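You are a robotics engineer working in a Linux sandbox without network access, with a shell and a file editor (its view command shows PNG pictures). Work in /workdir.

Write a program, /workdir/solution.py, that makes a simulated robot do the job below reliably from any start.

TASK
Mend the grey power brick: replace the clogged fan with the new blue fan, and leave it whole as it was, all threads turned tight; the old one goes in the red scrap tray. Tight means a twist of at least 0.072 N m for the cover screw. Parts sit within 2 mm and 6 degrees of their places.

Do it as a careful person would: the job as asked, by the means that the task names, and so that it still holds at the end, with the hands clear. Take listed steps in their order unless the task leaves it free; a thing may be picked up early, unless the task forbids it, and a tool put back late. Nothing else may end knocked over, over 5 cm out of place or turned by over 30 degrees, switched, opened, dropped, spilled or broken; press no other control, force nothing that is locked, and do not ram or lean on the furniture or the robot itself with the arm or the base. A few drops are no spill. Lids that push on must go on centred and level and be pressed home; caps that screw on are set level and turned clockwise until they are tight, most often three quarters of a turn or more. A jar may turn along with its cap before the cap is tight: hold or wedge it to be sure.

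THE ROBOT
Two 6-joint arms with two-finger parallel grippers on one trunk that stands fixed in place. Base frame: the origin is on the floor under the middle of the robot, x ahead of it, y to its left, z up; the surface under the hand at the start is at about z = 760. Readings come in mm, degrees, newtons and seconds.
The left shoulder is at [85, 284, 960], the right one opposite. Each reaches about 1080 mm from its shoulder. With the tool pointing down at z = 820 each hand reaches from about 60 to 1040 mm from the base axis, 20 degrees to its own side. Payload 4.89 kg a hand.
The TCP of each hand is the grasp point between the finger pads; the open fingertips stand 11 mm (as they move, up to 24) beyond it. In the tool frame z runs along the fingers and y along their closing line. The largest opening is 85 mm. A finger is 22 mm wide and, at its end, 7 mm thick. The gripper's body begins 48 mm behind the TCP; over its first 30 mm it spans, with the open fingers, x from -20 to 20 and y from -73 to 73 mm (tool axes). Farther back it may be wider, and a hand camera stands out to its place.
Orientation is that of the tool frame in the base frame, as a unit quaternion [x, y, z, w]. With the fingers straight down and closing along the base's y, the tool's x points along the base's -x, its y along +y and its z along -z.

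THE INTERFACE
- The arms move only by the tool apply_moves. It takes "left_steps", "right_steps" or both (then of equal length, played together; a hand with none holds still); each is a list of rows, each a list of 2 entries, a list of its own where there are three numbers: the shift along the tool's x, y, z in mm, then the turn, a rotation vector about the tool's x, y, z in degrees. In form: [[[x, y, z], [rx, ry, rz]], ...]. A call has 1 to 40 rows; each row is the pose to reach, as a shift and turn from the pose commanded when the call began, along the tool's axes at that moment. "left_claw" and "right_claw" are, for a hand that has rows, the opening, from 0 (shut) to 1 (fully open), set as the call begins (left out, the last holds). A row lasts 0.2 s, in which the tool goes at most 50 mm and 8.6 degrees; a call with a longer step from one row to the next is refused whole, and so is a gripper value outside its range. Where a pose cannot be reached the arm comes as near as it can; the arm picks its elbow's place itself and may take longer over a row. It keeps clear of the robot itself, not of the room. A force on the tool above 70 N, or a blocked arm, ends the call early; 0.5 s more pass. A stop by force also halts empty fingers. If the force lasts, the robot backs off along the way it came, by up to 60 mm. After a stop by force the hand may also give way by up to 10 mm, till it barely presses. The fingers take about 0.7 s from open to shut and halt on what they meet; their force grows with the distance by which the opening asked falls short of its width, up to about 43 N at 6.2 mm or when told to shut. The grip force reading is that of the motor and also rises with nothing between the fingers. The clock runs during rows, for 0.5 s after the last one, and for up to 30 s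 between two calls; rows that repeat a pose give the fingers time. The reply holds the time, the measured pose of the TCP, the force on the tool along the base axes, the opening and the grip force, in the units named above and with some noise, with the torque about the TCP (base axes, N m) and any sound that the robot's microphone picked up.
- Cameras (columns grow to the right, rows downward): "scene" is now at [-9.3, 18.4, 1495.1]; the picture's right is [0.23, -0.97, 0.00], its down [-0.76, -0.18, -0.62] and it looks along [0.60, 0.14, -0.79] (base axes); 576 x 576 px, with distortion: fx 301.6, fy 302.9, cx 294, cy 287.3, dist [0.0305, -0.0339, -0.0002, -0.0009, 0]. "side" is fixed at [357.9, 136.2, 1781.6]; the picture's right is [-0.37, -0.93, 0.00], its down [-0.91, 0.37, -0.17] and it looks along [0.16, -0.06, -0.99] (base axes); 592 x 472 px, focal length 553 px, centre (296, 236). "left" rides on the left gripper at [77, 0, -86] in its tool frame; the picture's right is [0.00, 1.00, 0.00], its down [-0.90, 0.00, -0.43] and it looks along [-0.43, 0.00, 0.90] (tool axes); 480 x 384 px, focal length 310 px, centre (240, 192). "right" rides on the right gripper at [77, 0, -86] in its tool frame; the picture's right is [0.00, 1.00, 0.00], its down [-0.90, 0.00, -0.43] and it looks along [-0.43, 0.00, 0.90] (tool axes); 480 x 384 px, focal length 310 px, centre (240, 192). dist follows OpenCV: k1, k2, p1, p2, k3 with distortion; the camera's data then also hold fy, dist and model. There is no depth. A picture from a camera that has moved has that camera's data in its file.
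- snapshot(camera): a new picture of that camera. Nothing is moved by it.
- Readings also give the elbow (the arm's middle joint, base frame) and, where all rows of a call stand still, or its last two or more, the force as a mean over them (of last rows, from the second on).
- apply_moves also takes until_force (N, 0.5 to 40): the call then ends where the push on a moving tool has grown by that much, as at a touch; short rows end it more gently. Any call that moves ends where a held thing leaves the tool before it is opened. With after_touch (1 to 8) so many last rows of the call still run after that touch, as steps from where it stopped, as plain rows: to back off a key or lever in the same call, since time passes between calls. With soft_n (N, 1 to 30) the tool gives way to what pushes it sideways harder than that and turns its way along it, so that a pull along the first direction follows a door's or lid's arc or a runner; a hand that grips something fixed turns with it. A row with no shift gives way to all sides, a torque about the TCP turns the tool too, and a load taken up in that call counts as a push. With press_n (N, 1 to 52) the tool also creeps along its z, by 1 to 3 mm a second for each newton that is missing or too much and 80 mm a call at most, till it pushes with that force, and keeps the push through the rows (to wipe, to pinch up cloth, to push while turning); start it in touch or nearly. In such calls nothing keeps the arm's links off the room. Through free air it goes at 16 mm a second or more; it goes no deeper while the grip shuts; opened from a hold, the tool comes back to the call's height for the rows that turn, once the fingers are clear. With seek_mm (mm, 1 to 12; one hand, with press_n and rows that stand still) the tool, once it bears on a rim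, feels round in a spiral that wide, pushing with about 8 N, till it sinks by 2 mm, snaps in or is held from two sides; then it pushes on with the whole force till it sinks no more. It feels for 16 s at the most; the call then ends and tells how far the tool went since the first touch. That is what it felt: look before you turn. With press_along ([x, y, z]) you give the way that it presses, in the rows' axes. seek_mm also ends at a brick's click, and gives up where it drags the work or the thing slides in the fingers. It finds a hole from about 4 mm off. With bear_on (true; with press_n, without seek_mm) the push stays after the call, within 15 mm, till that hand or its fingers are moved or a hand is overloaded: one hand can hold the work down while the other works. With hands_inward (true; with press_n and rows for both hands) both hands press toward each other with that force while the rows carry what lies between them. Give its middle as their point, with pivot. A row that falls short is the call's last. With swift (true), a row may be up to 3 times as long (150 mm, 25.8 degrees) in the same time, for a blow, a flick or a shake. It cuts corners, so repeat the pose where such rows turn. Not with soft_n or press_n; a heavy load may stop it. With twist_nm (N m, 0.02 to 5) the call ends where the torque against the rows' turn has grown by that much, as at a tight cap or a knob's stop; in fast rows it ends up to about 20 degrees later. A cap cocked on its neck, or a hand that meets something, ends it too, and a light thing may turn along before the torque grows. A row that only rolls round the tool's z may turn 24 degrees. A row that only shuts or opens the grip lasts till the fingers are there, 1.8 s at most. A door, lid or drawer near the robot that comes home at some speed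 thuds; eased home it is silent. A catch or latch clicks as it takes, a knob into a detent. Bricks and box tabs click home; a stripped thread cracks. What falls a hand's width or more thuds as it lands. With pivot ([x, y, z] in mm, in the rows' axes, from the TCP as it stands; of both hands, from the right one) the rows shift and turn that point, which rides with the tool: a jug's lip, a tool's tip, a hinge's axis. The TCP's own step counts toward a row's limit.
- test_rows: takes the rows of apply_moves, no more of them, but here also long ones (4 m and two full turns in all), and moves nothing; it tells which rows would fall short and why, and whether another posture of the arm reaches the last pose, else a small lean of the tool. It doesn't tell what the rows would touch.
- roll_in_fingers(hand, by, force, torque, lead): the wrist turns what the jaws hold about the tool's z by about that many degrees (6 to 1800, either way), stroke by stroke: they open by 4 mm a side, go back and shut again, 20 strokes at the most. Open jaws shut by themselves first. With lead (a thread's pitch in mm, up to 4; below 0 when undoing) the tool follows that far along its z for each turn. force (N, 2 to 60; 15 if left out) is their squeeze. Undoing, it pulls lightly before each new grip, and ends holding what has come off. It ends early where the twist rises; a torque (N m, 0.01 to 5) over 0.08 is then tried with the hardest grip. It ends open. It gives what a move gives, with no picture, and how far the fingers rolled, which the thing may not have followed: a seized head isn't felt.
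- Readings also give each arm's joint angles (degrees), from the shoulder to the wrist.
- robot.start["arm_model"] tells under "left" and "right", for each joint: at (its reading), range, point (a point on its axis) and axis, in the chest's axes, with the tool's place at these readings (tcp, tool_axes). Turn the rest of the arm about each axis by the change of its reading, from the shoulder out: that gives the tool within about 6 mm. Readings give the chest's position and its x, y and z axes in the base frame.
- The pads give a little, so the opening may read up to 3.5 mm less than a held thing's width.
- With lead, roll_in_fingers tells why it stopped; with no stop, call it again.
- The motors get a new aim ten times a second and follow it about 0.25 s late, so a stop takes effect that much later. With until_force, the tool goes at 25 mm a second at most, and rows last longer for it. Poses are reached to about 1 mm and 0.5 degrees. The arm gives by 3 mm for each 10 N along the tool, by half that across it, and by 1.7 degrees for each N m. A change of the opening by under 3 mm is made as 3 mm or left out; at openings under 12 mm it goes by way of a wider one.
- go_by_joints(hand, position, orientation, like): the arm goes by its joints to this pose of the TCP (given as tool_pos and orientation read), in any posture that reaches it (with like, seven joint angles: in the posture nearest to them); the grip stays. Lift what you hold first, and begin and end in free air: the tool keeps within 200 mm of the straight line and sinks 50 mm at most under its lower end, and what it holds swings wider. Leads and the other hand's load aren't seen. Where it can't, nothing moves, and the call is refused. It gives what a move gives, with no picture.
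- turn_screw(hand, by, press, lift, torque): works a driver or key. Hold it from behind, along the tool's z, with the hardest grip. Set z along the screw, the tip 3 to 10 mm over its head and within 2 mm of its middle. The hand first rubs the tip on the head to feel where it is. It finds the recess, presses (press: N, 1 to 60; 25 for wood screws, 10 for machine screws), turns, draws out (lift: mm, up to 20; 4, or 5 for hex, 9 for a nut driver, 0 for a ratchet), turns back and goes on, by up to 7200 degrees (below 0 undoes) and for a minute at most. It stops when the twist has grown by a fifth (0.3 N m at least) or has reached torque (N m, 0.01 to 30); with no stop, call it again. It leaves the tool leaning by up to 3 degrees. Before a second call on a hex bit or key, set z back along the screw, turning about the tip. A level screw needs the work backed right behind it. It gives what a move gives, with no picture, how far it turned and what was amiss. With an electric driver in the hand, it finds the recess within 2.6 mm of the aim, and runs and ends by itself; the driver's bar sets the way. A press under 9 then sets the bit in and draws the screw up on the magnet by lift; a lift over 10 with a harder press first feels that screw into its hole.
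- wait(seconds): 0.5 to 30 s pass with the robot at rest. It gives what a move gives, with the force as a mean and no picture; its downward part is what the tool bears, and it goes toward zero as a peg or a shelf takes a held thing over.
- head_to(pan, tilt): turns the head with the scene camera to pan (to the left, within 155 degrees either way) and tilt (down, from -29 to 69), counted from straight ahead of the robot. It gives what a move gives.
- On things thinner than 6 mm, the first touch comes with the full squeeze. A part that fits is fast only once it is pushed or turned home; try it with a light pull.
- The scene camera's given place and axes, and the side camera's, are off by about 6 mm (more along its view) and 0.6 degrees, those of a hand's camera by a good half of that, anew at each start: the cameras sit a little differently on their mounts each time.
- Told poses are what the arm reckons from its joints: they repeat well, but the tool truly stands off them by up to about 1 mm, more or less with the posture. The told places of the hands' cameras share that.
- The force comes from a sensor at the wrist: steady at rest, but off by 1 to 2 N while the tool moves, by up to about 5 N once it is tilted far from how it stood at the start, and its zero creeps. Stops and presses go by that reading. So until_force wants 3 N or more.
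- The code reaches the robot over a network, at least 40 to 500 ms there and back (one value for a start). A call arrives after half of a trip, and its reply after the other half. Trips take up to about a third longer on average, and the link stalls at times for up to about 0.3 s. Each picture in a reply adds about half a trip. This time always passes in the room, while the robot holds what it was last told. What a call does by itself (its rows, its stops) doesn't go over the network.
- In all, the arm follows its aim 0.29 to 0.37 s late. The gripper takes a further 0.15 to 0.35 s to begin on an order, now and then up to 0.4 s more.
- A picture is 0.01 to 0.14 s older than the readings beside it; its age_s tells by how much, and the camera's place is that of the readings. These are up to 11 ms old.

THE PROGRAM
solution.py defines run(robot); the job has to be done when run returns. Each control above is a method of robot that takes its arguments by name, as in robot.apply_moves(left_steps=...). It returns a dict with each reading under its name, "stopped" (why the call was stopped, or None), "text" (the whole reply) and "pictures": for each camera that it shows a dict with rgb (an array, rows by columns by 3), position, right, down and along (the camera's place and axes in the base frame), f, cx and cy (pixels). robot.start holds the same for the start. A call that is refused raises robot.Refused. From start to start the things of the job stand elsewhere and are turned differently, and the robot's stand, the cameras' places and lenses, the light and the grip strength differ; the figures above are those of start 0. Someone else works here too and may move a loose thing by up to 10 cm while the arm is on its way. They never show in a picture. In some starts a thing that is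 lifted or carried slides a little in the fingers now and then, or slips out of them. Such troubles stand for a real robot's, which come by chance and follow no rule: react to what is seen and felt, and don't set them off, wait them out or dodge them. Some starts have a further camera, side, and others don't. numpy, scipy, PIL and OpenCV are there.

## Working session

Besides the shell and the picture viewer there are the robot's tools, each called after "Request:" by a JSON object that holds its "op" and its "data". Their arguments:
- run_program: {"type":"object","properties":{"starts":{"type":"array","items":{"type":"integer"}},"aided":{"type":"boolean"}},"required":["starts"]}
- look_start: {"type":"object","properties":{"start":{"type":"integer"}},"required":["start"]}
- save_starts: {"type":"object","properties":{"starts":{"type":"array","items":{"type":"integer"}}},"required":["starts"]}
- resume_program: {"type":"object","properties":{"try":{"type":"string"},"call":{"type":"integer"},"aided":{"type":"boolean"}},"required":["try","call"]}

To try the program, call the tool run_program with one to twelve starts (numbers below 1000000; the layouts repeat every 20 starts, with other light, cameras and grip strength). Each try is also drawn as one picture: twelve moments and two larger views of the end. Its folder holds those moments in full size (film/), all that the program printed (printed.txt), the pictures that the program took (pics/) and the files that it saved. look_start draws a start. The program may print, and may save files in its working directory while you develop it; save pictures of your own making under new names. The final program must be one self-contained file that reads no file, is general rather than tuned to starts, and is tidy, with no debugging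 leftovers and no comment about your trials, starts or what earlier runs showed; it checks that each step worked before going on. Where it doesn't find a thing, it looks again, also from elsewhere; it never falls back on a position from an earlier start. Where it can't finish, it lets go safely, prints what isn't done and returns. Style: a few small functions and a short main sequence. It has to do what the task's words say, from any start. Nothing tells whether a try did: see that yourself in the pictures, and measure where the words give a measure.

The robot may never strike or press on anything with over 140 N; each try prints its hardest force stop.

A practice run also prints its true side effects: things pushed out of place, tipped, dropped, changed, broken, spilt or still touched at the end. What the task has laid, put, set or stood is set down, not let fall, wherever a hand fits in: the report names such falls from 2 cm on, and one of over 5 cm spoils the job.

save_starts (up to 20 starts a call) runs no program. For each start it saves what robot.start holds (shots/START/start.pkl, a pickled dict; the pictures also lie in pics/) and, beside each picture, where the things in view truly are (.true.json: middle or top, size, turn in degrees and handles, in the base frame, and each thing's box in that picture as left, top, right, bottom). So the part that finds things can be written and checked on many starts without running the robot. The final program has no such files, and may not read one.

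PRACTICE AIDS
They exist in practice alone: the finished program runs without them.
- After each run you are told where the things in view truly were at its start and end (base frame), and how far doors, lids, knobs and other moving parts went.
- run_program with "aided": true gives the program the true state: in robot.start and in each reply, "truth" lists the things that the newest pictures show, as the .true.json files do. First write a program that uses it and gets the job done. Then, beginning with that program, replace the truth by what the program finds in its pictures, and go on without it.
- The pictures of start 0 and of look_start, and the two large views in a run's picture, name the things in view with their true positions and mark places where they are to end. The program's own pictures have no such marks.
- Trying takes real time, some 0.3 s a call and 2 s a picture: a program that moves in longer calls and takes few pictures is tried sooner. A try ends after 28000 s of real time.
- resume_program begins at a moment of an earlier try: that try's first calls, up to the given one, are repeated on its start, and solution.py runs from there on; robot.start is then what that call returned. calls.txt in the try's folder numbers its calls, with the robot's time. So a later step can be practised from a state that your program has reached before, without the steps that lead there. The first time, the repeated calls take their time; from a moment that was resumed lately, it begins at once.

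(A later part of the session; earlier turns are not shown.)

View /workdir/runs/071_start5209/film.png

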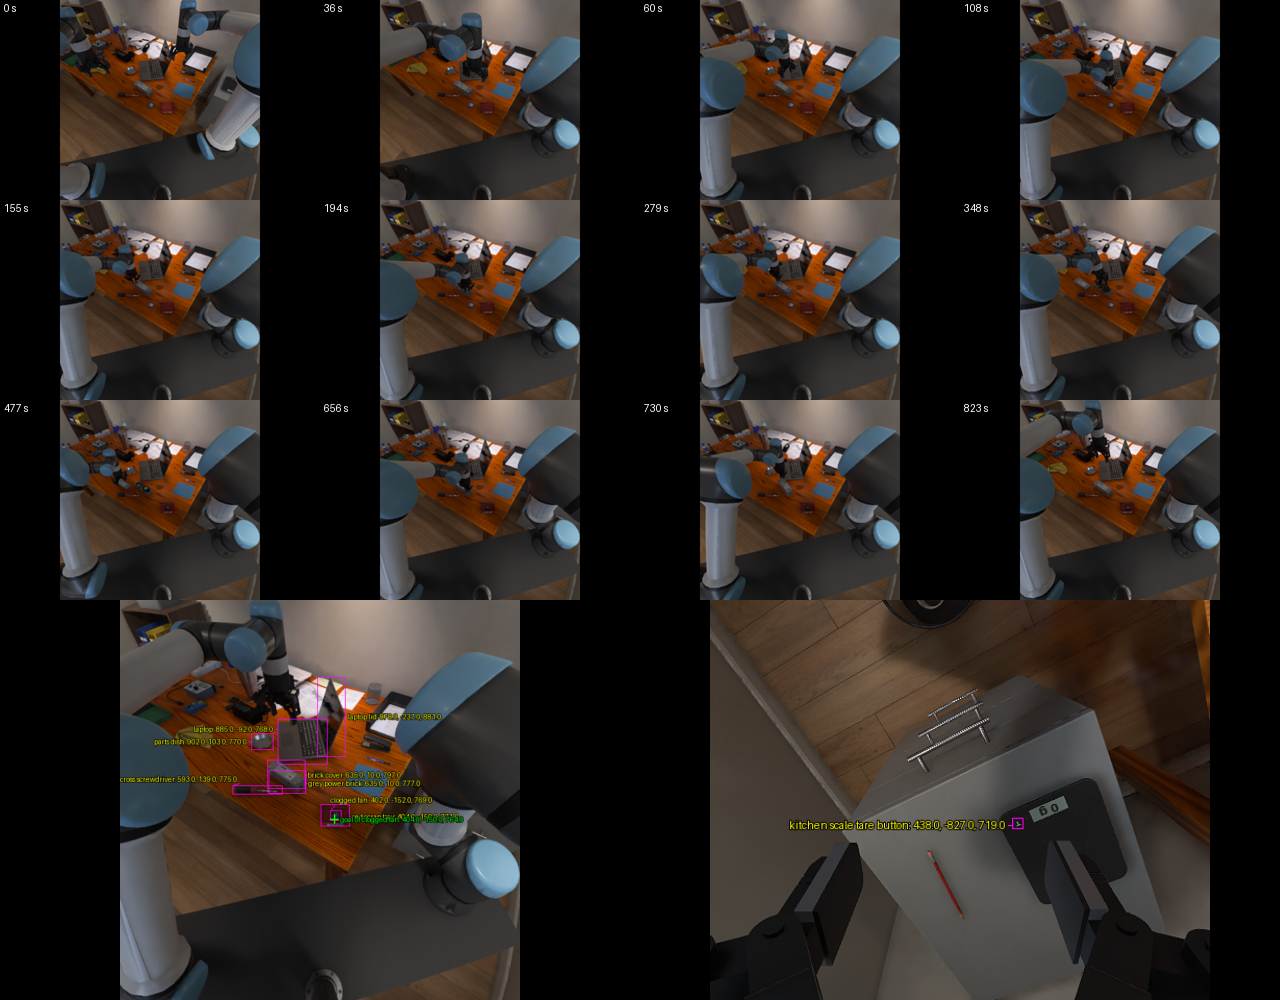

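```bash
cd /workdir; sed -n 480,1197p solution.py | head -400
```

```text
        options[f"{self.side}_steps"] = np.array(rows, float).tolist()
        last = self.load and self.load_pose()
        self.reply = self.robot.apply_moves(**options)
        self.heard += str(self.reply.get("heard", ""))
        stopped = self.reply["stopped"] is not None
        adrift = stopped or "press_n" in options or np.linalg.norm(self.position - goal) > 3
        trust = 1 if adrift else min(0.3 + np.linalg.norm(goal - self.aim) / 300, 1)
        self.aim = goal + trust * (self.position - goal)
        if self.load and (self.read("opening") < self.load.size[1] - 8 or "left the tool" in self.reply["text"]):
            now, self.load = self.load_pose(), None
            raise Slipped(now + (last - now) * min(25 / (apart(last, now) + 1), 0.5))
        return stopped

    def move(self, goal, yaw=None, pitch=None, opening=None, pace=(100, 24), **options):
        """Go straight to a pose, by so many mm and degrees a row; tells whether it was stopped."""
        first, start = self.yaw, self.axes
        turn = 0 if yaw is None else yaw - first
        self.pitch = self.pitch if pitch is None else pitch
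        shift = start.inv().apply(goal - self.aim)
        lean = (pointing(first, self.pitch).inv() * start).as_rotvec(degrees=True)
        need = np.array([np.linalg.norm(shift), abs(turn) + np.linalg.norm(lean)])
        count = int(np.clip(np.ceil((need / pace).max()), 1, 38))
        rows = []
        for share in np.arange(1, count + 1) / count:
            lean_left = Rotation.from_rotvec((1 - share) * lean, degrees=True)
            target = pointing(first + share * turn, self.pitch) * lean_left
            rows.append((share * shift, (start.inv() * target).as_rotvec(degrees=True)))
        if (need / count > (48, 8.4)).any():
            rows, options["swift"] = rows + rows[-1:], True
        return self.send(rows, goal, opening, **options)

    def open(self, opening):
        self.send([], self.aim, opening)

    def roll(self, by, sink, pace, **options):
        """Shut the fingers and turn them clockwise; tells whether they were stopped."""
        count = int(np.ceil(abs(by) / pace))
        rows = [np.array([sink * UP, by * UP]) * row / count for row in range(1, count + 1)]
        return self.send(rows, self.aim - sink * UP, 0, **options)

    def fly(self, goal, yaw, pitch=0, opening=None):
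        """Go to a pose in free air, high over the desk if the hand is empty and the way is long."""
        if self.load is None and apart(goal, self.aim) > 200:
            if self.aim[2] < HIGH - 20:
                self.move(self.within_reach(np.array([*self.aim[:2], HIGH])))
            self.move(self.within_reach(np.array([*goal[:2], max(goal[2], HIGH)])), yaw, pitch)
        for _ in range(3):
            if self.move(goal, yaw, pitch, opening, (30, 12) if self.load else (100, 24)):
                break
            if np.linalg.norm(self.position - goal) < 4 and abs(self.yaw - yaw) < 3:
                return
        raise Trouble(f"the {self.side} arm is blocked")

    def give_way(self, target):
        """Draw the empty hand back to its own side of a place."""
        x, y = target[:2] - self.base[:2]
        aside = self.base + 340 * heading(np.degrees(np.arctan2(y, x)) + 75 * self.sign) + 140 * UP
        if self.load is None and apart(aside, self.aim) > 170:
            self.fly(aside, self.ahead(aside))

    def travel(self, goal, yaw, pitch=0, opening=None):
        self.other.give_way(goal)
        self.fly(goal, yaw, pitch, opening)

    def feel_down(self, z, beyond=4):
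        """Sink till the tool bears on something, but only so far beyond z; tells how far above z it is."""
        free, (x, y, _) = self.force, self.aim
        touched = self.aim[2] > z + 7 and self.move(np.array([x, y, z + 6]), pace=(5, 8), until_force=8)
        for _ in range(3):
            if touched and self.force > free - 1:
                break
            touched = self.move(np.array([x, y, z - beyond]), pace=(1, 8), until_force=4)
            if not touched:
                break
        return self.position[2] - z

    def wiggle(self, along, across):
        """Run one small loop under a light push, so that the load finds its way into a seat."""
        rows = [[(along * np.sin(a + 1.6), across * np.sin(a), 0), (0, 0, across * np.sin(2 * a))]
                for a in np.linspace(0, 2 * np.pi, 14)]
        self.send(rows + [np.zeros((2, 3))] * 2, self.aim, press_n=3.5)

    def line_up(self, seen, goal, points):
        """Nudge the load, just seen at a pose, till these points of it lie where the goal has them."""
        offset, tilt = self.axes.inv().apply(seen[:3] - self.position), self.axes.inv() * attitude(seen)
        for limit in np.linspace(0.3, 0.7, 16):
            now = self.axes * tilt
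            off = place(goal, points) - self.position - self.axes.apply(offset) - now.apply(points)
            if np.linalg.norm(off * [1, 1, 0.3], axis=1).max() < limit:
                break
            step = 0.7 * np.array([off.mean(0), (attitude(goal) * now.inv()).as_rotvec(degrees=True)])
            self.send([self.axes.inv().apply(step)], self.position + step[0])

    def grip(self, model, pose, yaw, spot=None, pitch=0):
        """Take a part across its width; tells whether the fingers have it."""
        width = model.size[1]
        spot = pose[:3] + (finger_length(width) - model.depth) * UP if spot is None else spot
        self.travel(spot - 55 * pointing(yaw, pitch).apply(UP), yaw, pitch, width + 14)
        self.tare = self.force
        if not self.move(spot, yaw, pace=(5, 8), until_force=8):
            self.open(0)
            if -4.5 < self.read("opening") - width < 2:
                self.note_load(model, pose)
                return True
        self.release(width + 14)
        return False

    def release(self, opening, back=55):
        """Open the fingers and draw them back."""
        self.load = None
        self.move(self.aim - back * pointing(self.yaw, self.pitch).apply(UP), opening=opening, pace=(25, 8))

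    def note_load(self, model, pose):
        self.load = model
        self.hold = level(local(level(self.position, self.yaw), pose[:3]), pose[3] - self.yaw)

    def load_pose(self):
        return level(place(level(self.position, self.yaw), self.hold[:3]), self.yaw + self.hold[3])

    def raise_load(self, top, pace=10):
        """Lift the load till its top is at this height; tells whether it got there."""
        return not self.move(np.array([*self.aim[:2], top - self.hold[2]]), pace=(pace, 8))

    def carry(self, goal):
        """Bring the load over a pose; gives the height of the TCP that would set it there."""
        yaw = self.ahead(goal) + np.clip(wrap(goal[3] - self.hold[3] - self.ahead(goal)), -170, 170)
        x, y, z = place(level(goal[:3], yaw), -self.hold[:3])
        self.travel(np.array([x, y, self.aim[2]]), yaw, self.pitch)
        return z


# ---------------------------------------------------------------- finding

class Job:
    """The hands and what is known of the workplace."""

    def __init__(self, robot):
        self.robot = robot
        self.hands = left, right = Hand(robot, "left"), Hand(robot, "right")
        left.other, right.other = right, left
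        self.worker = None          # the hand that does the fine work
        self.desk, self.map = DESK, None
        self.brick = self.home = None       # the pose of the brick's foot, now and at first
        self.loose = {NEW_FAN.name: None, TRAY.name: None}      # poses of what lies on the desk
        self.fallen = {}            # where parts were last known that may lie anyhow

    def seat(self, model):
        return level(place(self.brick, model.seat), self.brick[3])

    def on_desk(self, model, pose):
        return level([*pose[:2], self.desk + model.height], pose[3])

    def hand_for(self, *poses):
        """The worker if it reaches the places well, else the hand that is nearer."""
        spare = {hand: min(hand.spare(pose[:3] + 70 * UP) for pose in poses) for hand in self.hands}
        return self.worker if spare.get(self.worker, 0) > 20 else max(spare, key=spare.get)


def look(hand, pose, height):
    """A picture from the long side of a part, with the TCP at that height."""
    yaw = hand.nearest(pose[3] + 90, pose, 180)
    ahead = 42 - 0.3 * (height - pose[2] - 65)
    hand.travel(hand.within_reach(np.array([*pose[:2], height]) + ahead * heading(yaw)), yaw,
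                opening=85 if hand.read("opening") < 80 else None)
    return hand.picture()


def learn_mount(hand, model, top):
    """Find from several views of a part how the hand's camera sits; tells whether they agree."""
    pictures, first = [], hand.nearest(top[3], top, 90) - 90
    first -= 90 * (first > hand.ahead(top) - 90)
    for turn, offset in ((0, (25, 0, 85)), (90, (25, 0, 85)), (180, (25, 0, 85)), (270, (25, 0, 85)),
                         (180, (45, 55, 110)), (180, (-15, -55, 110)), (180, (25, 0, 160))):
        yaw = hand.ahead(top) + np.clip(first + turn - hand.ahead(top), -160, 160)
        hand.travel(hand.within_reach(place(level(top[:3], yaw), offset)), yaw)
        pictures.append(hand.picture())
    agreement, change = calibrate(pictures, model, top)
    if agreement > 0.45:
        hand.mount = hand.mount + change
    return agreement > 0.45


def locate(hand, model, guess, unsure=False):
    """The exact pose of a part that lies level within a hand's length of the guess, or None."""
    misses = 0
    for _ in range(6):
        if unsure or misses or model is TRAY:
            score, guess = match(look(hand, guess, HIGH), model, guess, 135)
            if score < 0.42 or model is TRAY:
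                return guess if score > 0.42 else None
        pose = measure(look(hand, guess, guess[2] + 65), model, guess)
        if pose is None:
            misses += 1
            if misses + unsure > 1:
                return None
            continue
        near = apart(pose, guess) < 15 and abs(wrap(pose[3] - guess[3], model.period)) < 20
        guess, unsure, misses = level([*pose[:2], guess[2]], pose[3]), False, 0
        if not hand.mount.any():
            learn_mount(hand, model, guess)
        elif near:
            return guess
    return None


def views(job):
    """Wide pictures of the desk, from ever new places."""
    start = job.robot.start
    yield start["pictures"]["scene"]
    pan, tilt = start["head pan, tilt"]
    for share, turn in ((0.35, 0), (0, 30), (-0.3, -30)):
        job.robot.head_to(pan=pan + turn, tilt=tilt)
        for hand in job.hands:
            own, other = (np.array([*start[f"{h.side}_tool_pos"][:2], HIGH]) for h in (hand, hand.other))
            spot = own + share * (other - own)
            spot = hand.within_reach(spot + 100 * heading(hand.ahead(spot)))
            hand.travel(spot, hand.ahead(spot), opening=85)
            yield hand.picture()
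            yield job.robot.snapshot(camera="scene")["pictures"]["scene"]


def search(job, model):
    """The hand that has found the part somewhere on the desk, and its pose."""
    for picture in views(job):
        for guess in likenesses(picture, model, job.on_desk(model, level([500, 0, 0], 0))):
            hand = job.hand_for(guess)
            pose = locate(hand, model, guess, unsure=True) if hand.spare(guess[:3]) > -80 else None
            if pose is not None:
                return hand, pose
    raise Trouble(f"the {model.name} is not to be seen")


def find(job, model, hand=None):
    """The hand that looks at a loose part, and its pose; it is looked for first where it was last."""
    for _ in range(2):      # it may have come to lie where only the other hand reaches it
        pose = guess = job.loose.get(model.name)
        if guess is not None:
            hand = hand if hand and hand.spare(guess[:3] + 70 * UP) > 20 else job.hand_for(guess)
            pose = locate(hand, model, guess)
        if pose is None:
            hand, pose = search(job, model)
        job.loose[model.name] = pose
        if hand.spare(pose[:3] + 70 * UP) > 10:
            break
    job.map.mark(model, pose, bare=False)
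    return hand, pose


def look_at_brick(job, model, hand=None):
    """Measure anew where the brick stands, by its cover or by its open case."""
    pose = locate(hand or job.worker, model, job.seat(model))
    if pose is None:
        pose = search(job, model)[1]
    if apart(pose, job.brick) > 10:
        job.map.mark(BRICK, job.brick, bare=True)
    job.brick = level([*pose[:2], job.desk], job.brick[3] + wrap(pose[3] - job.brick[3], model.period))
    job.map.mark(BRICK, job.brick, bare=False)


def survey(job):
    """Find the brick, choose the hand that faces away from its fan's end and map the desk round it."""
    hand, top = search(job, BRICK)
    top = read_way_round(hand.picture(), BRICK, top)
    job.brick = job.home = level([*top[:2], job.desk], top[3])
    job.worker = job.hands[int(heading(top[3])[1] > 0)]
    hand, pictures = job.hand_for(top), []
    yaw = hand.ahead(top)
    for offset in ((0, 0), (90, 160), (-130, 160), (-130, -160), (90, -160)):
        spot = hand.within_reach(place(level([*top[:2], HIGH], yaw), (*offset, 0)))
        hand.travel(spot, hand.ahead(spot))
        pictures.append(hand.picture())
    job.map = DeskMap(pictures, job.brick[:3])


def get_bearings(job):
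    """Feel the brick's height, and set the worker's camera right for this place."""
    hand = job.worker
    for _ in range(3):
        look_at_brick(job, BRICK)
        top = job.seat(BRICK)
        hand.travel(top[:3] + 45 * UP, hand.yaw, opening=0)
        job.desk += hand.feel_down(top[2] + finger_length(0) - 2) - 2
        job.brick[2], top[2] = job.desk, job.desk + BRICK.height
        hand.release(85, 30)
        if learn_mount(hand, BRICK, top):
            return
    raise Trouble("the views of the brick do not agree")


# ---------------------------------------------------------------- carrying

CARRY = 48                  # loads are carried just high enough to clear the open brick
HOVER = 15                  # the cover is let go this far over its seat: held, it jolts as its screws take
END_GRIP, END_LEAN = (79, 0, 26), -30       # where the second hand holds the case, and its lean


def free_spot(job, model, hands):
    """A roomy pose on the desk, near the brick but off the holding hand's way, that the hands reach."""
    points = job.map.points
    along, across, _ = np.moveaxis(local(job.brick, points), -1, 0)
    from_large_things = job.map.room(points, wider_than=120)        # they may be tall
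    merit = 2 * np.minimum(from_large_things, 110) - apart(points, job.brick)
    merit[(along > 0) & (along < 130 + model.size[0] / 2) & (abs(across) < 70 + model.size[0] / 2)] -= 1000
    for hand in hands:
        merit[hand.spare(points + 90 * UP) < 35 + 4 * abs(hand.pitch)] -= 3000
    merits = {turn: merit + 12 * np.minimum(job.map.room_round(model, job.brick[3] + turn), 42) - abs(turn) / 2
              for turn in (0, 30, -30, 60, -60, 90)}
    turn = max(merits, key=lambda t: merits[t].max())
    spot = job.map.best(merits[turn])
    if job.map.room(spot).min() < model.size[1] / 2 + 10:
        raise Trouble(f"there is no room for the {model.name}")
    return job.on_desk(model, level(spot, job.brick[3] + turn))


def lift(job, hand):
    hand.raise_load(job.desk + CARRY + hand.load.height)


def put_aside(job, hand, next_hand=None):
    """Set the load down on bare desk."""
    model = hand.load
    for tries_left in (2, 1, 0):
        spot = free_spot(job, model, (hand, next_hand or hand))
        gap = hand.feel_down(hand.carry(spot), beyond=15)
        job.map.mark(model, spot, bare=False)
        if gap < 12 or not tries_left:
            break
        lift(job, hand)
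    job.loose[model.name] = job.on_desk(model, hand.load_pose())
    hand.release(model.size[1] + 14)


def drag_clear(job, hand, model, pose):
    """Slide a part by its top to where the fingers get round it."""
    room = job.map.room_round(model, pose[3])
    shift = (job.map.best(6 * np.minimum(room, 24) - apart(job.map.points, pose)) - pose[:3]) * [1, 1, 0]
    hand.travel(pose[:3] + 65 * UP, hand.nearest(pose[3] + 90, pose, 180), opening=24)
    if hand.feel_down(pose[2] + finger_length(24)) > -3:
        hand.move(hand.aim + shift, pace=(4, 8), press_n=6)
    hand.release(24, 60)
    job.loose[model.name] = job.on_desk(model, level(pose[:3] + shift, pose[3]))


def push_flat(hand, model, pose):
    """Push a part by its raised side off what it leans on."""
    side = np.sign(pose[5])
    uphill = side * heading(pose[3] + 90)
    spot = place(pose, (0, side * model.size[1] / 2, -model.height / 2)) + 11 * uphill
    hand.travel(spot + 65 * UP, hand.nearest(pose[3] + 90, pose, 180), opening=24)
    hand.feel_down(spot[2] + finger_length(24), beyond=0)
    hand.move(hand.aim - 50 * uphill, pace=(4, 8), until_force=15)
    hand.release(24, 60)


def pick_up(job, model, hand, goal):
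    """Lift a part off the desk, if possible so that this hand can bring it to the goal as it lies."""
    taker, pose = find(job, model, hand)
    if model in (NEW_FAN, COVER):
        pose = read_way_round(taker.picture(), model, pose)
    job.map.mark(model, pose, bare=True)
    job.map.mark(BRICK, job.brick, bare=False)

    def merit(turn):
        fingers = pose[:3] + np.outer((1, -1), heading(pose[3] + turn + 90)) * (model.size[1] / 2 + 9)
        strains = [taker.strain(end[3] + turn, end) for end in (pose, goal)]
        return strains[0] < 170, min(job.map.room(fingers).min(), 11), turn % 180 == 0, -max(strains)
    turn = max(range(0, 360, min(model.period, 180)), key=merit)
    if not taker.grip(model, pose, taker.nearest(pose[3] + turn, pose)):
        job.fallen[model.name] = job.loose.pop(model.name)
        return None
    del job.loose[model.name]
    lift(job, taker)
    return taker


def take_out(job, model):
    """Lift a part out of the brick; the other hand holds the case while the hood is pulled off its clips."""
    hand, holder = job.worker, job.worker.other
    look_at_brick(job, BRICK if model is COVER else CASE)
    seat, end = job.seat(model), place(job.brick, END_GRIP)
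    if model is HOOD:
        gripped = (holder.grip(CASE, job.seat(CASE), holder.nearest(seat[3] + 180, end), end, END_LEAN)
                   and hand.grip(model, seat, hand.nearest(seat[3], seat), place(job.brick, (26, 0, 60)), -15))
    else:
        gripped = hand.grip(model, seat, hand.nearest(seat[3], seat, 180))
    try:
        if gripped:
            risen = hand.raise_load(job.desk + CARRY + model.height + 9 * (model is HOOD), pace=2)
            if risen and hand.tare - hand.force < 4:      # the case has not come along
                return hand
            hand.feel_down(seat[2] - hand.hold[2] + HOVER * (model is COVER))
            hand.release(model.size[1] + 14)
    finally:
        if holder.load:
            holder.release(72, 120)
    job.fallen[model.name] = seat
    return None


def rescue(job, model):
```

```bash
cd /workdir; sed -n 880,1197p solution.py; cat dev/build.sh
```

```text
    """See how a fallen part lies, and lift it unless it lies flat on the desk or in its seat."""
    last, seat = job.fallen.pop(model.name), job.seat(model)
    hand = job.hand_for(last)
    for aside in (0, 55, -55):
        guess = job.on_desk(model, last + [*aside * heading(last[3] + 90), 0, 0, 0])
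        if (pose := match_askew(look(hand, guess, job.desk + 150), model, guess)) is not None:
            break
    if pose is None:
        if apart(last, seat) > 40:
            job.loose[model.name] = job.on_desk(model, last)
    elif pose[2] < job.desk + model.height + 3 and abs(pose[4:]).max() < 5:
        job.loose[model.name] = job.on_desk(model, pose)
        if apart(pose, last) < 3:       # it has not moved, so the fingers may have had no room
            drag_clear(job, hand, model, job.loose[model.name])
    elif apart(pose, seat) < (12 if model is COVER else 3):
        if model is COVER:              # its screws will have caught their threads
            undo_screws(job, turns=[5])
    elif abs(pose[5]) > 22 and abs(abs(pose[5]) - abs(last[5])) > 2:    # steep, and not hooked on
        push_flat(hand, model, pose)
        job.fallen[model.name] = pose
    elif hand.grip(model, pose, hand.nearest(pose[3], pose, 180)):
        hand.raise_load(max(job.desk + CARRY + model.height, pose[2] + 25))
        return hand
    else:
        drag_clear(job, hand, model, pose)
        job.fallen[model.name] = job.loose.pop(model.name)
    return None


def put_in_tray(job, hand):
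    """Set the load on the tray's floor and see that it lies there."""
    model, tray = hand.load, job.loose[TRAY.name]
    yaw = hand.nearest(tray[3] + 90, tray, 180) + hand.hold[3]
    if not -2.5 < hand.feel_down(hand.carry(level([*tray[:2], job.desk + 4 + model.height], yaw))) < 10:
        lift(job, hand)
        return False
    job.fallen[model.name] = pose = hand.load_pose()
    hand.release(model.size[1] + 14)
    return (abs(local(find(job, TRAY, hand)[1], pose[:3])[:2]) < (34, 22)).all()


def measure_load(hand, picture):
    """The load's pose, if it is seen to sit level and at its depth in the fingers."""
    model, expected = hand.load, hand.load_pose()
    agreement, pose = best_of(refine(picture, model, first, tilt=3, spans=(3.5, 1.8, 0.9))
                              for first in (expected, match(picture, model, expected, 10, 8)[1]))
    if agreement < 0.45:
        return None
    hand.note_load(model, pose)
    return pose if abs(pose[4:]).max() < 2.5 and abs(pose[2] - expected[2]) < 2 else None


def put_on_seat(job, hand):
    """Set the load on its seat in the brick; tells whether it sits there."""
    model, seat = hand.load, job.seat(hand.load)
    awkward = abs(wrap(hand.hold[3], 180)) > 20 or hand.strain(seat[3] - hand.hold[3], seat) > 168
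    if awkward or measure_load(hand, hand.picture()) is None:
        return False
    hand.carry(seat)
    picture = hand.picture()
    if model is not COVER and refine(picture, CASE, job.seat(CASE), spans=(1.8, 0.9))[0] < 0.25:
        return False
    pose = measure_load(hand, picture)
    if pose is None and model is not HOOD:
        return False
    if model is COVER:
        hand.line_up(pose, level(seat[:3] + HOVER * UP, seat[3]), [(*corner, -15) for corner in SCREWS])
    elif not work_in(hand, hand.carry(seat)):
        lift(job, hand)
        return False
    if model is HOOD:       # its clips take with its end against the fan
        hand.move(hand.aim - 2.5 * heading(seat[3]), pace=(0.8, 8))
    job.fallen[model.name] = seat
    hand.release(model.size[1] + 14)
    return {NEW_FAN.name: fan_sits, HOOD.name: press_hood, COVER.name: cover_sits}[model.name](job)


def work_in(hand, z):
    """Feel the load into its seat; tells whether it has sunk to that height."""
    gap = hand.feel_down(z)
    for size in (0.7, 1.2, 1.7, 1.0):
        if 1.5 < gap < 9:
            hand.wiggle(size * (0.25 if hand.load is HOOD else 1), size)
            gap = hand.position[2] - z
    return abs(gap) < 2.5


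def fan_sits(job):
    seat = job.seat(NEW_FAN)
    agreement, pose = refine(look(job.worker, seat, seat[2] + 65), NEW_FAN, seat, spans=(3.5, 1.8, 0.9))
    look_at_brick(job, CASE)
    off = local(job.seat(NEW_FAN), pose[:3])
    return agreement > 0.4 and np.hypot(*off[:2]) < 2 and off[2] < 3


def cover_sits(job):
    """See whether all corners of the cover are down."""
    look_at_brick(job, BRICK)
    seat = job.seat(COVER)
    agreement, pose = refine(job.worker.picture(), COVER, seat, tilt=3, spans=(3.5, 1.8, 0.9))
    return agreement > 0.4 and max(place(pose, (*corner, 0))[2] for corner in SCREWS) < seat[2] + 1.5


def press_hood(job):
    """Press two corners of the hood with the fingertips till its clips snap."""
    hand, seat = job.worker, job.seat(HOOD)
    hand.move(seat[:3] + 40 * UP, hand.yaw - np.copysign(45, hand.yaw - hand.ahead(seat)), opening=36)
    hand.feel_down(seat[2] + finger_length(36))
    for force in (24, 33, 42, 52):
        if "snap" not in hand.heard:
            hand.send([np.zeros((2, 3))] * 8, hand.aim, press_n=force)
    hand.release(36, 60)
    return "snap" in hand.heard


def try_transfer(job, model, target):
    """Take a part from the desk or the brick and bring it on; tells whether it has reached its target."""
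    hand, goal, loose = job.worker, job.seat(model), model.name in job.loose
    if target is TRAY:
        hand, goal = find(job, TRAY)
    elif target is CASE and loose:
        look_at_brick(job, CASE)
    taker = pick_up(job, model, hand, goal) if loose else take_out(job, model)
    hand.heard = ""
    if taker is hand and target is TRAY and put_in_tray(job, hand):
        return True
    if taker is hand and target is CASE and loose and put_on_seat(job, hand):
        return True
    if taker and taker.load:
        put_aside(job, taker, hand)
        return target is None
    return False


def transfer(job, model, target=None):
    """Bring a part from wherever it is to the case, the tray or else bare desk.

    It goes by way of the desk where one grip does not do, and is fetched again if it slips.
    """
    for _ in range(12):
        try:
            if model.name in job.fallen:
                if taker := rescue(job, model):
                    put_aside(job, taker, job.worker)
            elif try_transfer(job, model, target):
                job.fallen.pop(model.name, None)
                return
        except Slipped as slip:
            job.fallen[model.name] = slip.args[0]
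    raise Trouble(f"the {model.name} could not be put in place")


def shift_brick(job, goal):
    """Move the whole brick, just off the desk."""
    for _ in range(5):
        hand = job.hand_for(job.brick, goal)
        look_at_brick(job, BRICK, hand)
        if apart(job.brick, goal) < 7 and abs(wrap(job.brick[3] - goal[3])) < 4:
            return
        top = job.seat(BRICK)
        with suppress(Slipped):
            if hand.grip(BRICK, top, hand.nearest(top[3], top, 180)):
                job.map.mark(BRICK, job.brick, bare=True)
                hand.raise_load(top[2] + 7)
                hand.feel_down(hand.carry(job.on_desk(BRICK, goal)))
                job.brick = level([*hand.load_pose()[:2], job.desk], goal[3])
        hand.release(76, 65)
    raise Trouble("the brick could not be moved")


# ---------------------------------------------------------------- screws

PITCH = 0.7


class Screw:
    """A screw of the cover between the worker's fingertips; way is 1 to tighten it and -1 to undo it."""

    def __init__(self, job, corner, way):
        self.job, self.hand, self.corner, self.way = job, job.worker, corner, way
        self.spot = self.approach()

    def approach(self):
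        """Set the open fingertips on the cover, round the head; gives the TCP's place."""
        for _ in range(3):
            look_at_brick(self.job, BRICK)
            spot = place(self.job.seat(BRICK), (*self.corner, finger_length(15)))
            self.hand.travel(spot + 14 * UP, self.hand.ahead(spot) + 165 * self.way, opening=15)
            gap = self.hand.feel_down(spot[2])
            if -2.5 < gap < 5:
                return spot + gap * UP
            self.let_go()
        raise Trouble("the fingers do not get round a screw")

    def let_go(self):
        self.hand.release(15, 25)

    def held(self):
        return 4 < self.hand.read("opening") < 12

    def stroke(self, by, pace, gap=0.5, **options):
        """Grip the head anew, by gap over the cover, and turn it; tells whether the twist stopped it."""
        self.hand.move(self.spot + gap * UP, self.hand.ahead(self.spot) + 165 * self.way, opening=15)
        stopped = self.hand.roll(by * self.way, PITCH * by * self.way / 360, pace, **options)
        if not self.held():
            self.let_go()
            self.spot = self.approach()
        return stopped and self.held()

    def comes_up(self):
        """Tell by a light pull whether the screw is out of its thread."""
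        hand, spot = self.hand, self.hand.aim
        hand.move(spot + 2.5 * UP)
        pulling, held = hand.force, self.held()
        hand.move(spot)
        hand.open(15)
        return held and hand.force - pulling < 1.4


def undo_screw(job, corner, turns):
    """Turn a screw back by these angles, then by short strokes till it is out of its thread."""
    screw = Screw(job, corner, -1)
    for by in turns:
        screw.stroke(by, 24)
    for _ in range(18):
        if screw.comes_up():
            return screw.let_go()
        screw.stroke(80, 6, twist_nm=0.06)
    raise Trouble("a screw does not come undone")


def tighten_screw(job, corner):
    """Run a screw down, slowly near its seat, till it stands a good twist; then nip it up."""
    screw = Screw(job, corner, 1)
    for _ in range(4):
        screw.stroke(330, 24, gap=1.3, twist_nm=0.07)       # the thread draws the fingers down
    for _ in range(18):
        if screw.stroke(110, 3, twist_nm=0.06) and screw.stroke(25, 1, twist_nm=0.085):
            for _ in range(3):      # the pads may slip before the twist is reached
                if screw.stroke(45, 3, twist_nm=0.15):
                    break
            return screw.let_go()
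    raise Trouble("a screw does not get tight")


# ---------------------------------------------------------------- the job

def make_room(job):
    """Move the brick, as little as will do, to where both hands can work on it."""
    def spare(feet):
        def at(point):
            return feet + place(level([0, 0, 0], job.brick[3]), point)
        reaches = [job.worker.spare(at((*corner, 72))) for corner in SCREWS]
        return np.min(reaches + [job.worker.other.spare(at(END_GRIP), job.brick[3] + 180, END_LEAN)], 0)
    if spare(job.brick[:3]) < 12:
        job.map.mark(BRICK, job.brick, bare=True)
        merit = (10 * np.minimum(spare(job.map.points), 18) - apart(job.map.points, job.brick)
                 + 4 * np.minimum(job.map.room_round(BRICK, job.brick[3]), 22))
        shift_brick(job, level(job.map.best(merit), job.brick[3]))


def undo_screws(job, turns=(330,) * 5):
    for corner in SCREWS:
        undo_screw(job, corner, turns)


def open_up(job):
    transfer(job, COVER)
    transfer(job, HOOD)


def scrap_old_fan(job):
    transfer(job, OLD_FAN, TRAY)


def fit_new_fan(job):
    transfer(job, NEW_FAN, CASE)


def close_up(job):
    transfer(job, HOOD, CASE)
    transfer(job, COVER, CASE)


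def tighten_screws(job):
    for corner in SCREWS:
        tighten_screw(job, corner)


def put_brick_back(job):
    if apart(job.brick, job.home) > 15 or abs(wrap(job.brick[3] - job.home[3])) > 10:
        shift_brick(job, job.home)


def clear_hands(job):
    """Set down whatever is held, let go and rise."""
    for hand in job.hands:
        with suppress(Slipped, job.robot.Refused):
            if hand.load:
                hand.feel_down(job.desk + hand.load.height - hand.hold[2])
            if hand.aim[2] < HIGH - 20:
                hand.release(min(hand.read("opening") + 14, 85), 40)
                hand.move(hand.within_reach(np.array([*hand.aim[:2], HIGH])))


STEPS = [survey, make_room, get_bearings, undo_screws, open_up, scrap_old_fan, fit_new_fan, close_up,
         tighten_screws, put_brick_back]


def run(robot):
    job, to_do = Job(robot), list(STEPS)
    try:
        while to_do:
            to_do[0](job)
            del to_do[0]
    except Exception as trouble:
        print(f"Stopped because {trouble}. Not done:", ", ".join(s.__name__.replace("_", " ") for s in to_do))
    clear_hands(job)
#!/bin/bash
# build.sh final | dev [UNTIL] [RESUME-tuple]
cd /workdir; cat src/a_vision.py src/b_hand.py src/c_job.py > solution.py
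if [ "$1" = dev ]; then cat src/z_dev.py >> solution.py; echo "UNTIL='$2'; RESUME=${3:-None}" >> solution.py; fi
python -m pyflakes solution.py 2>/dev/null; python -c "import ast;ast.parse(open('solution.py').read())"; wc -l solution.py
```

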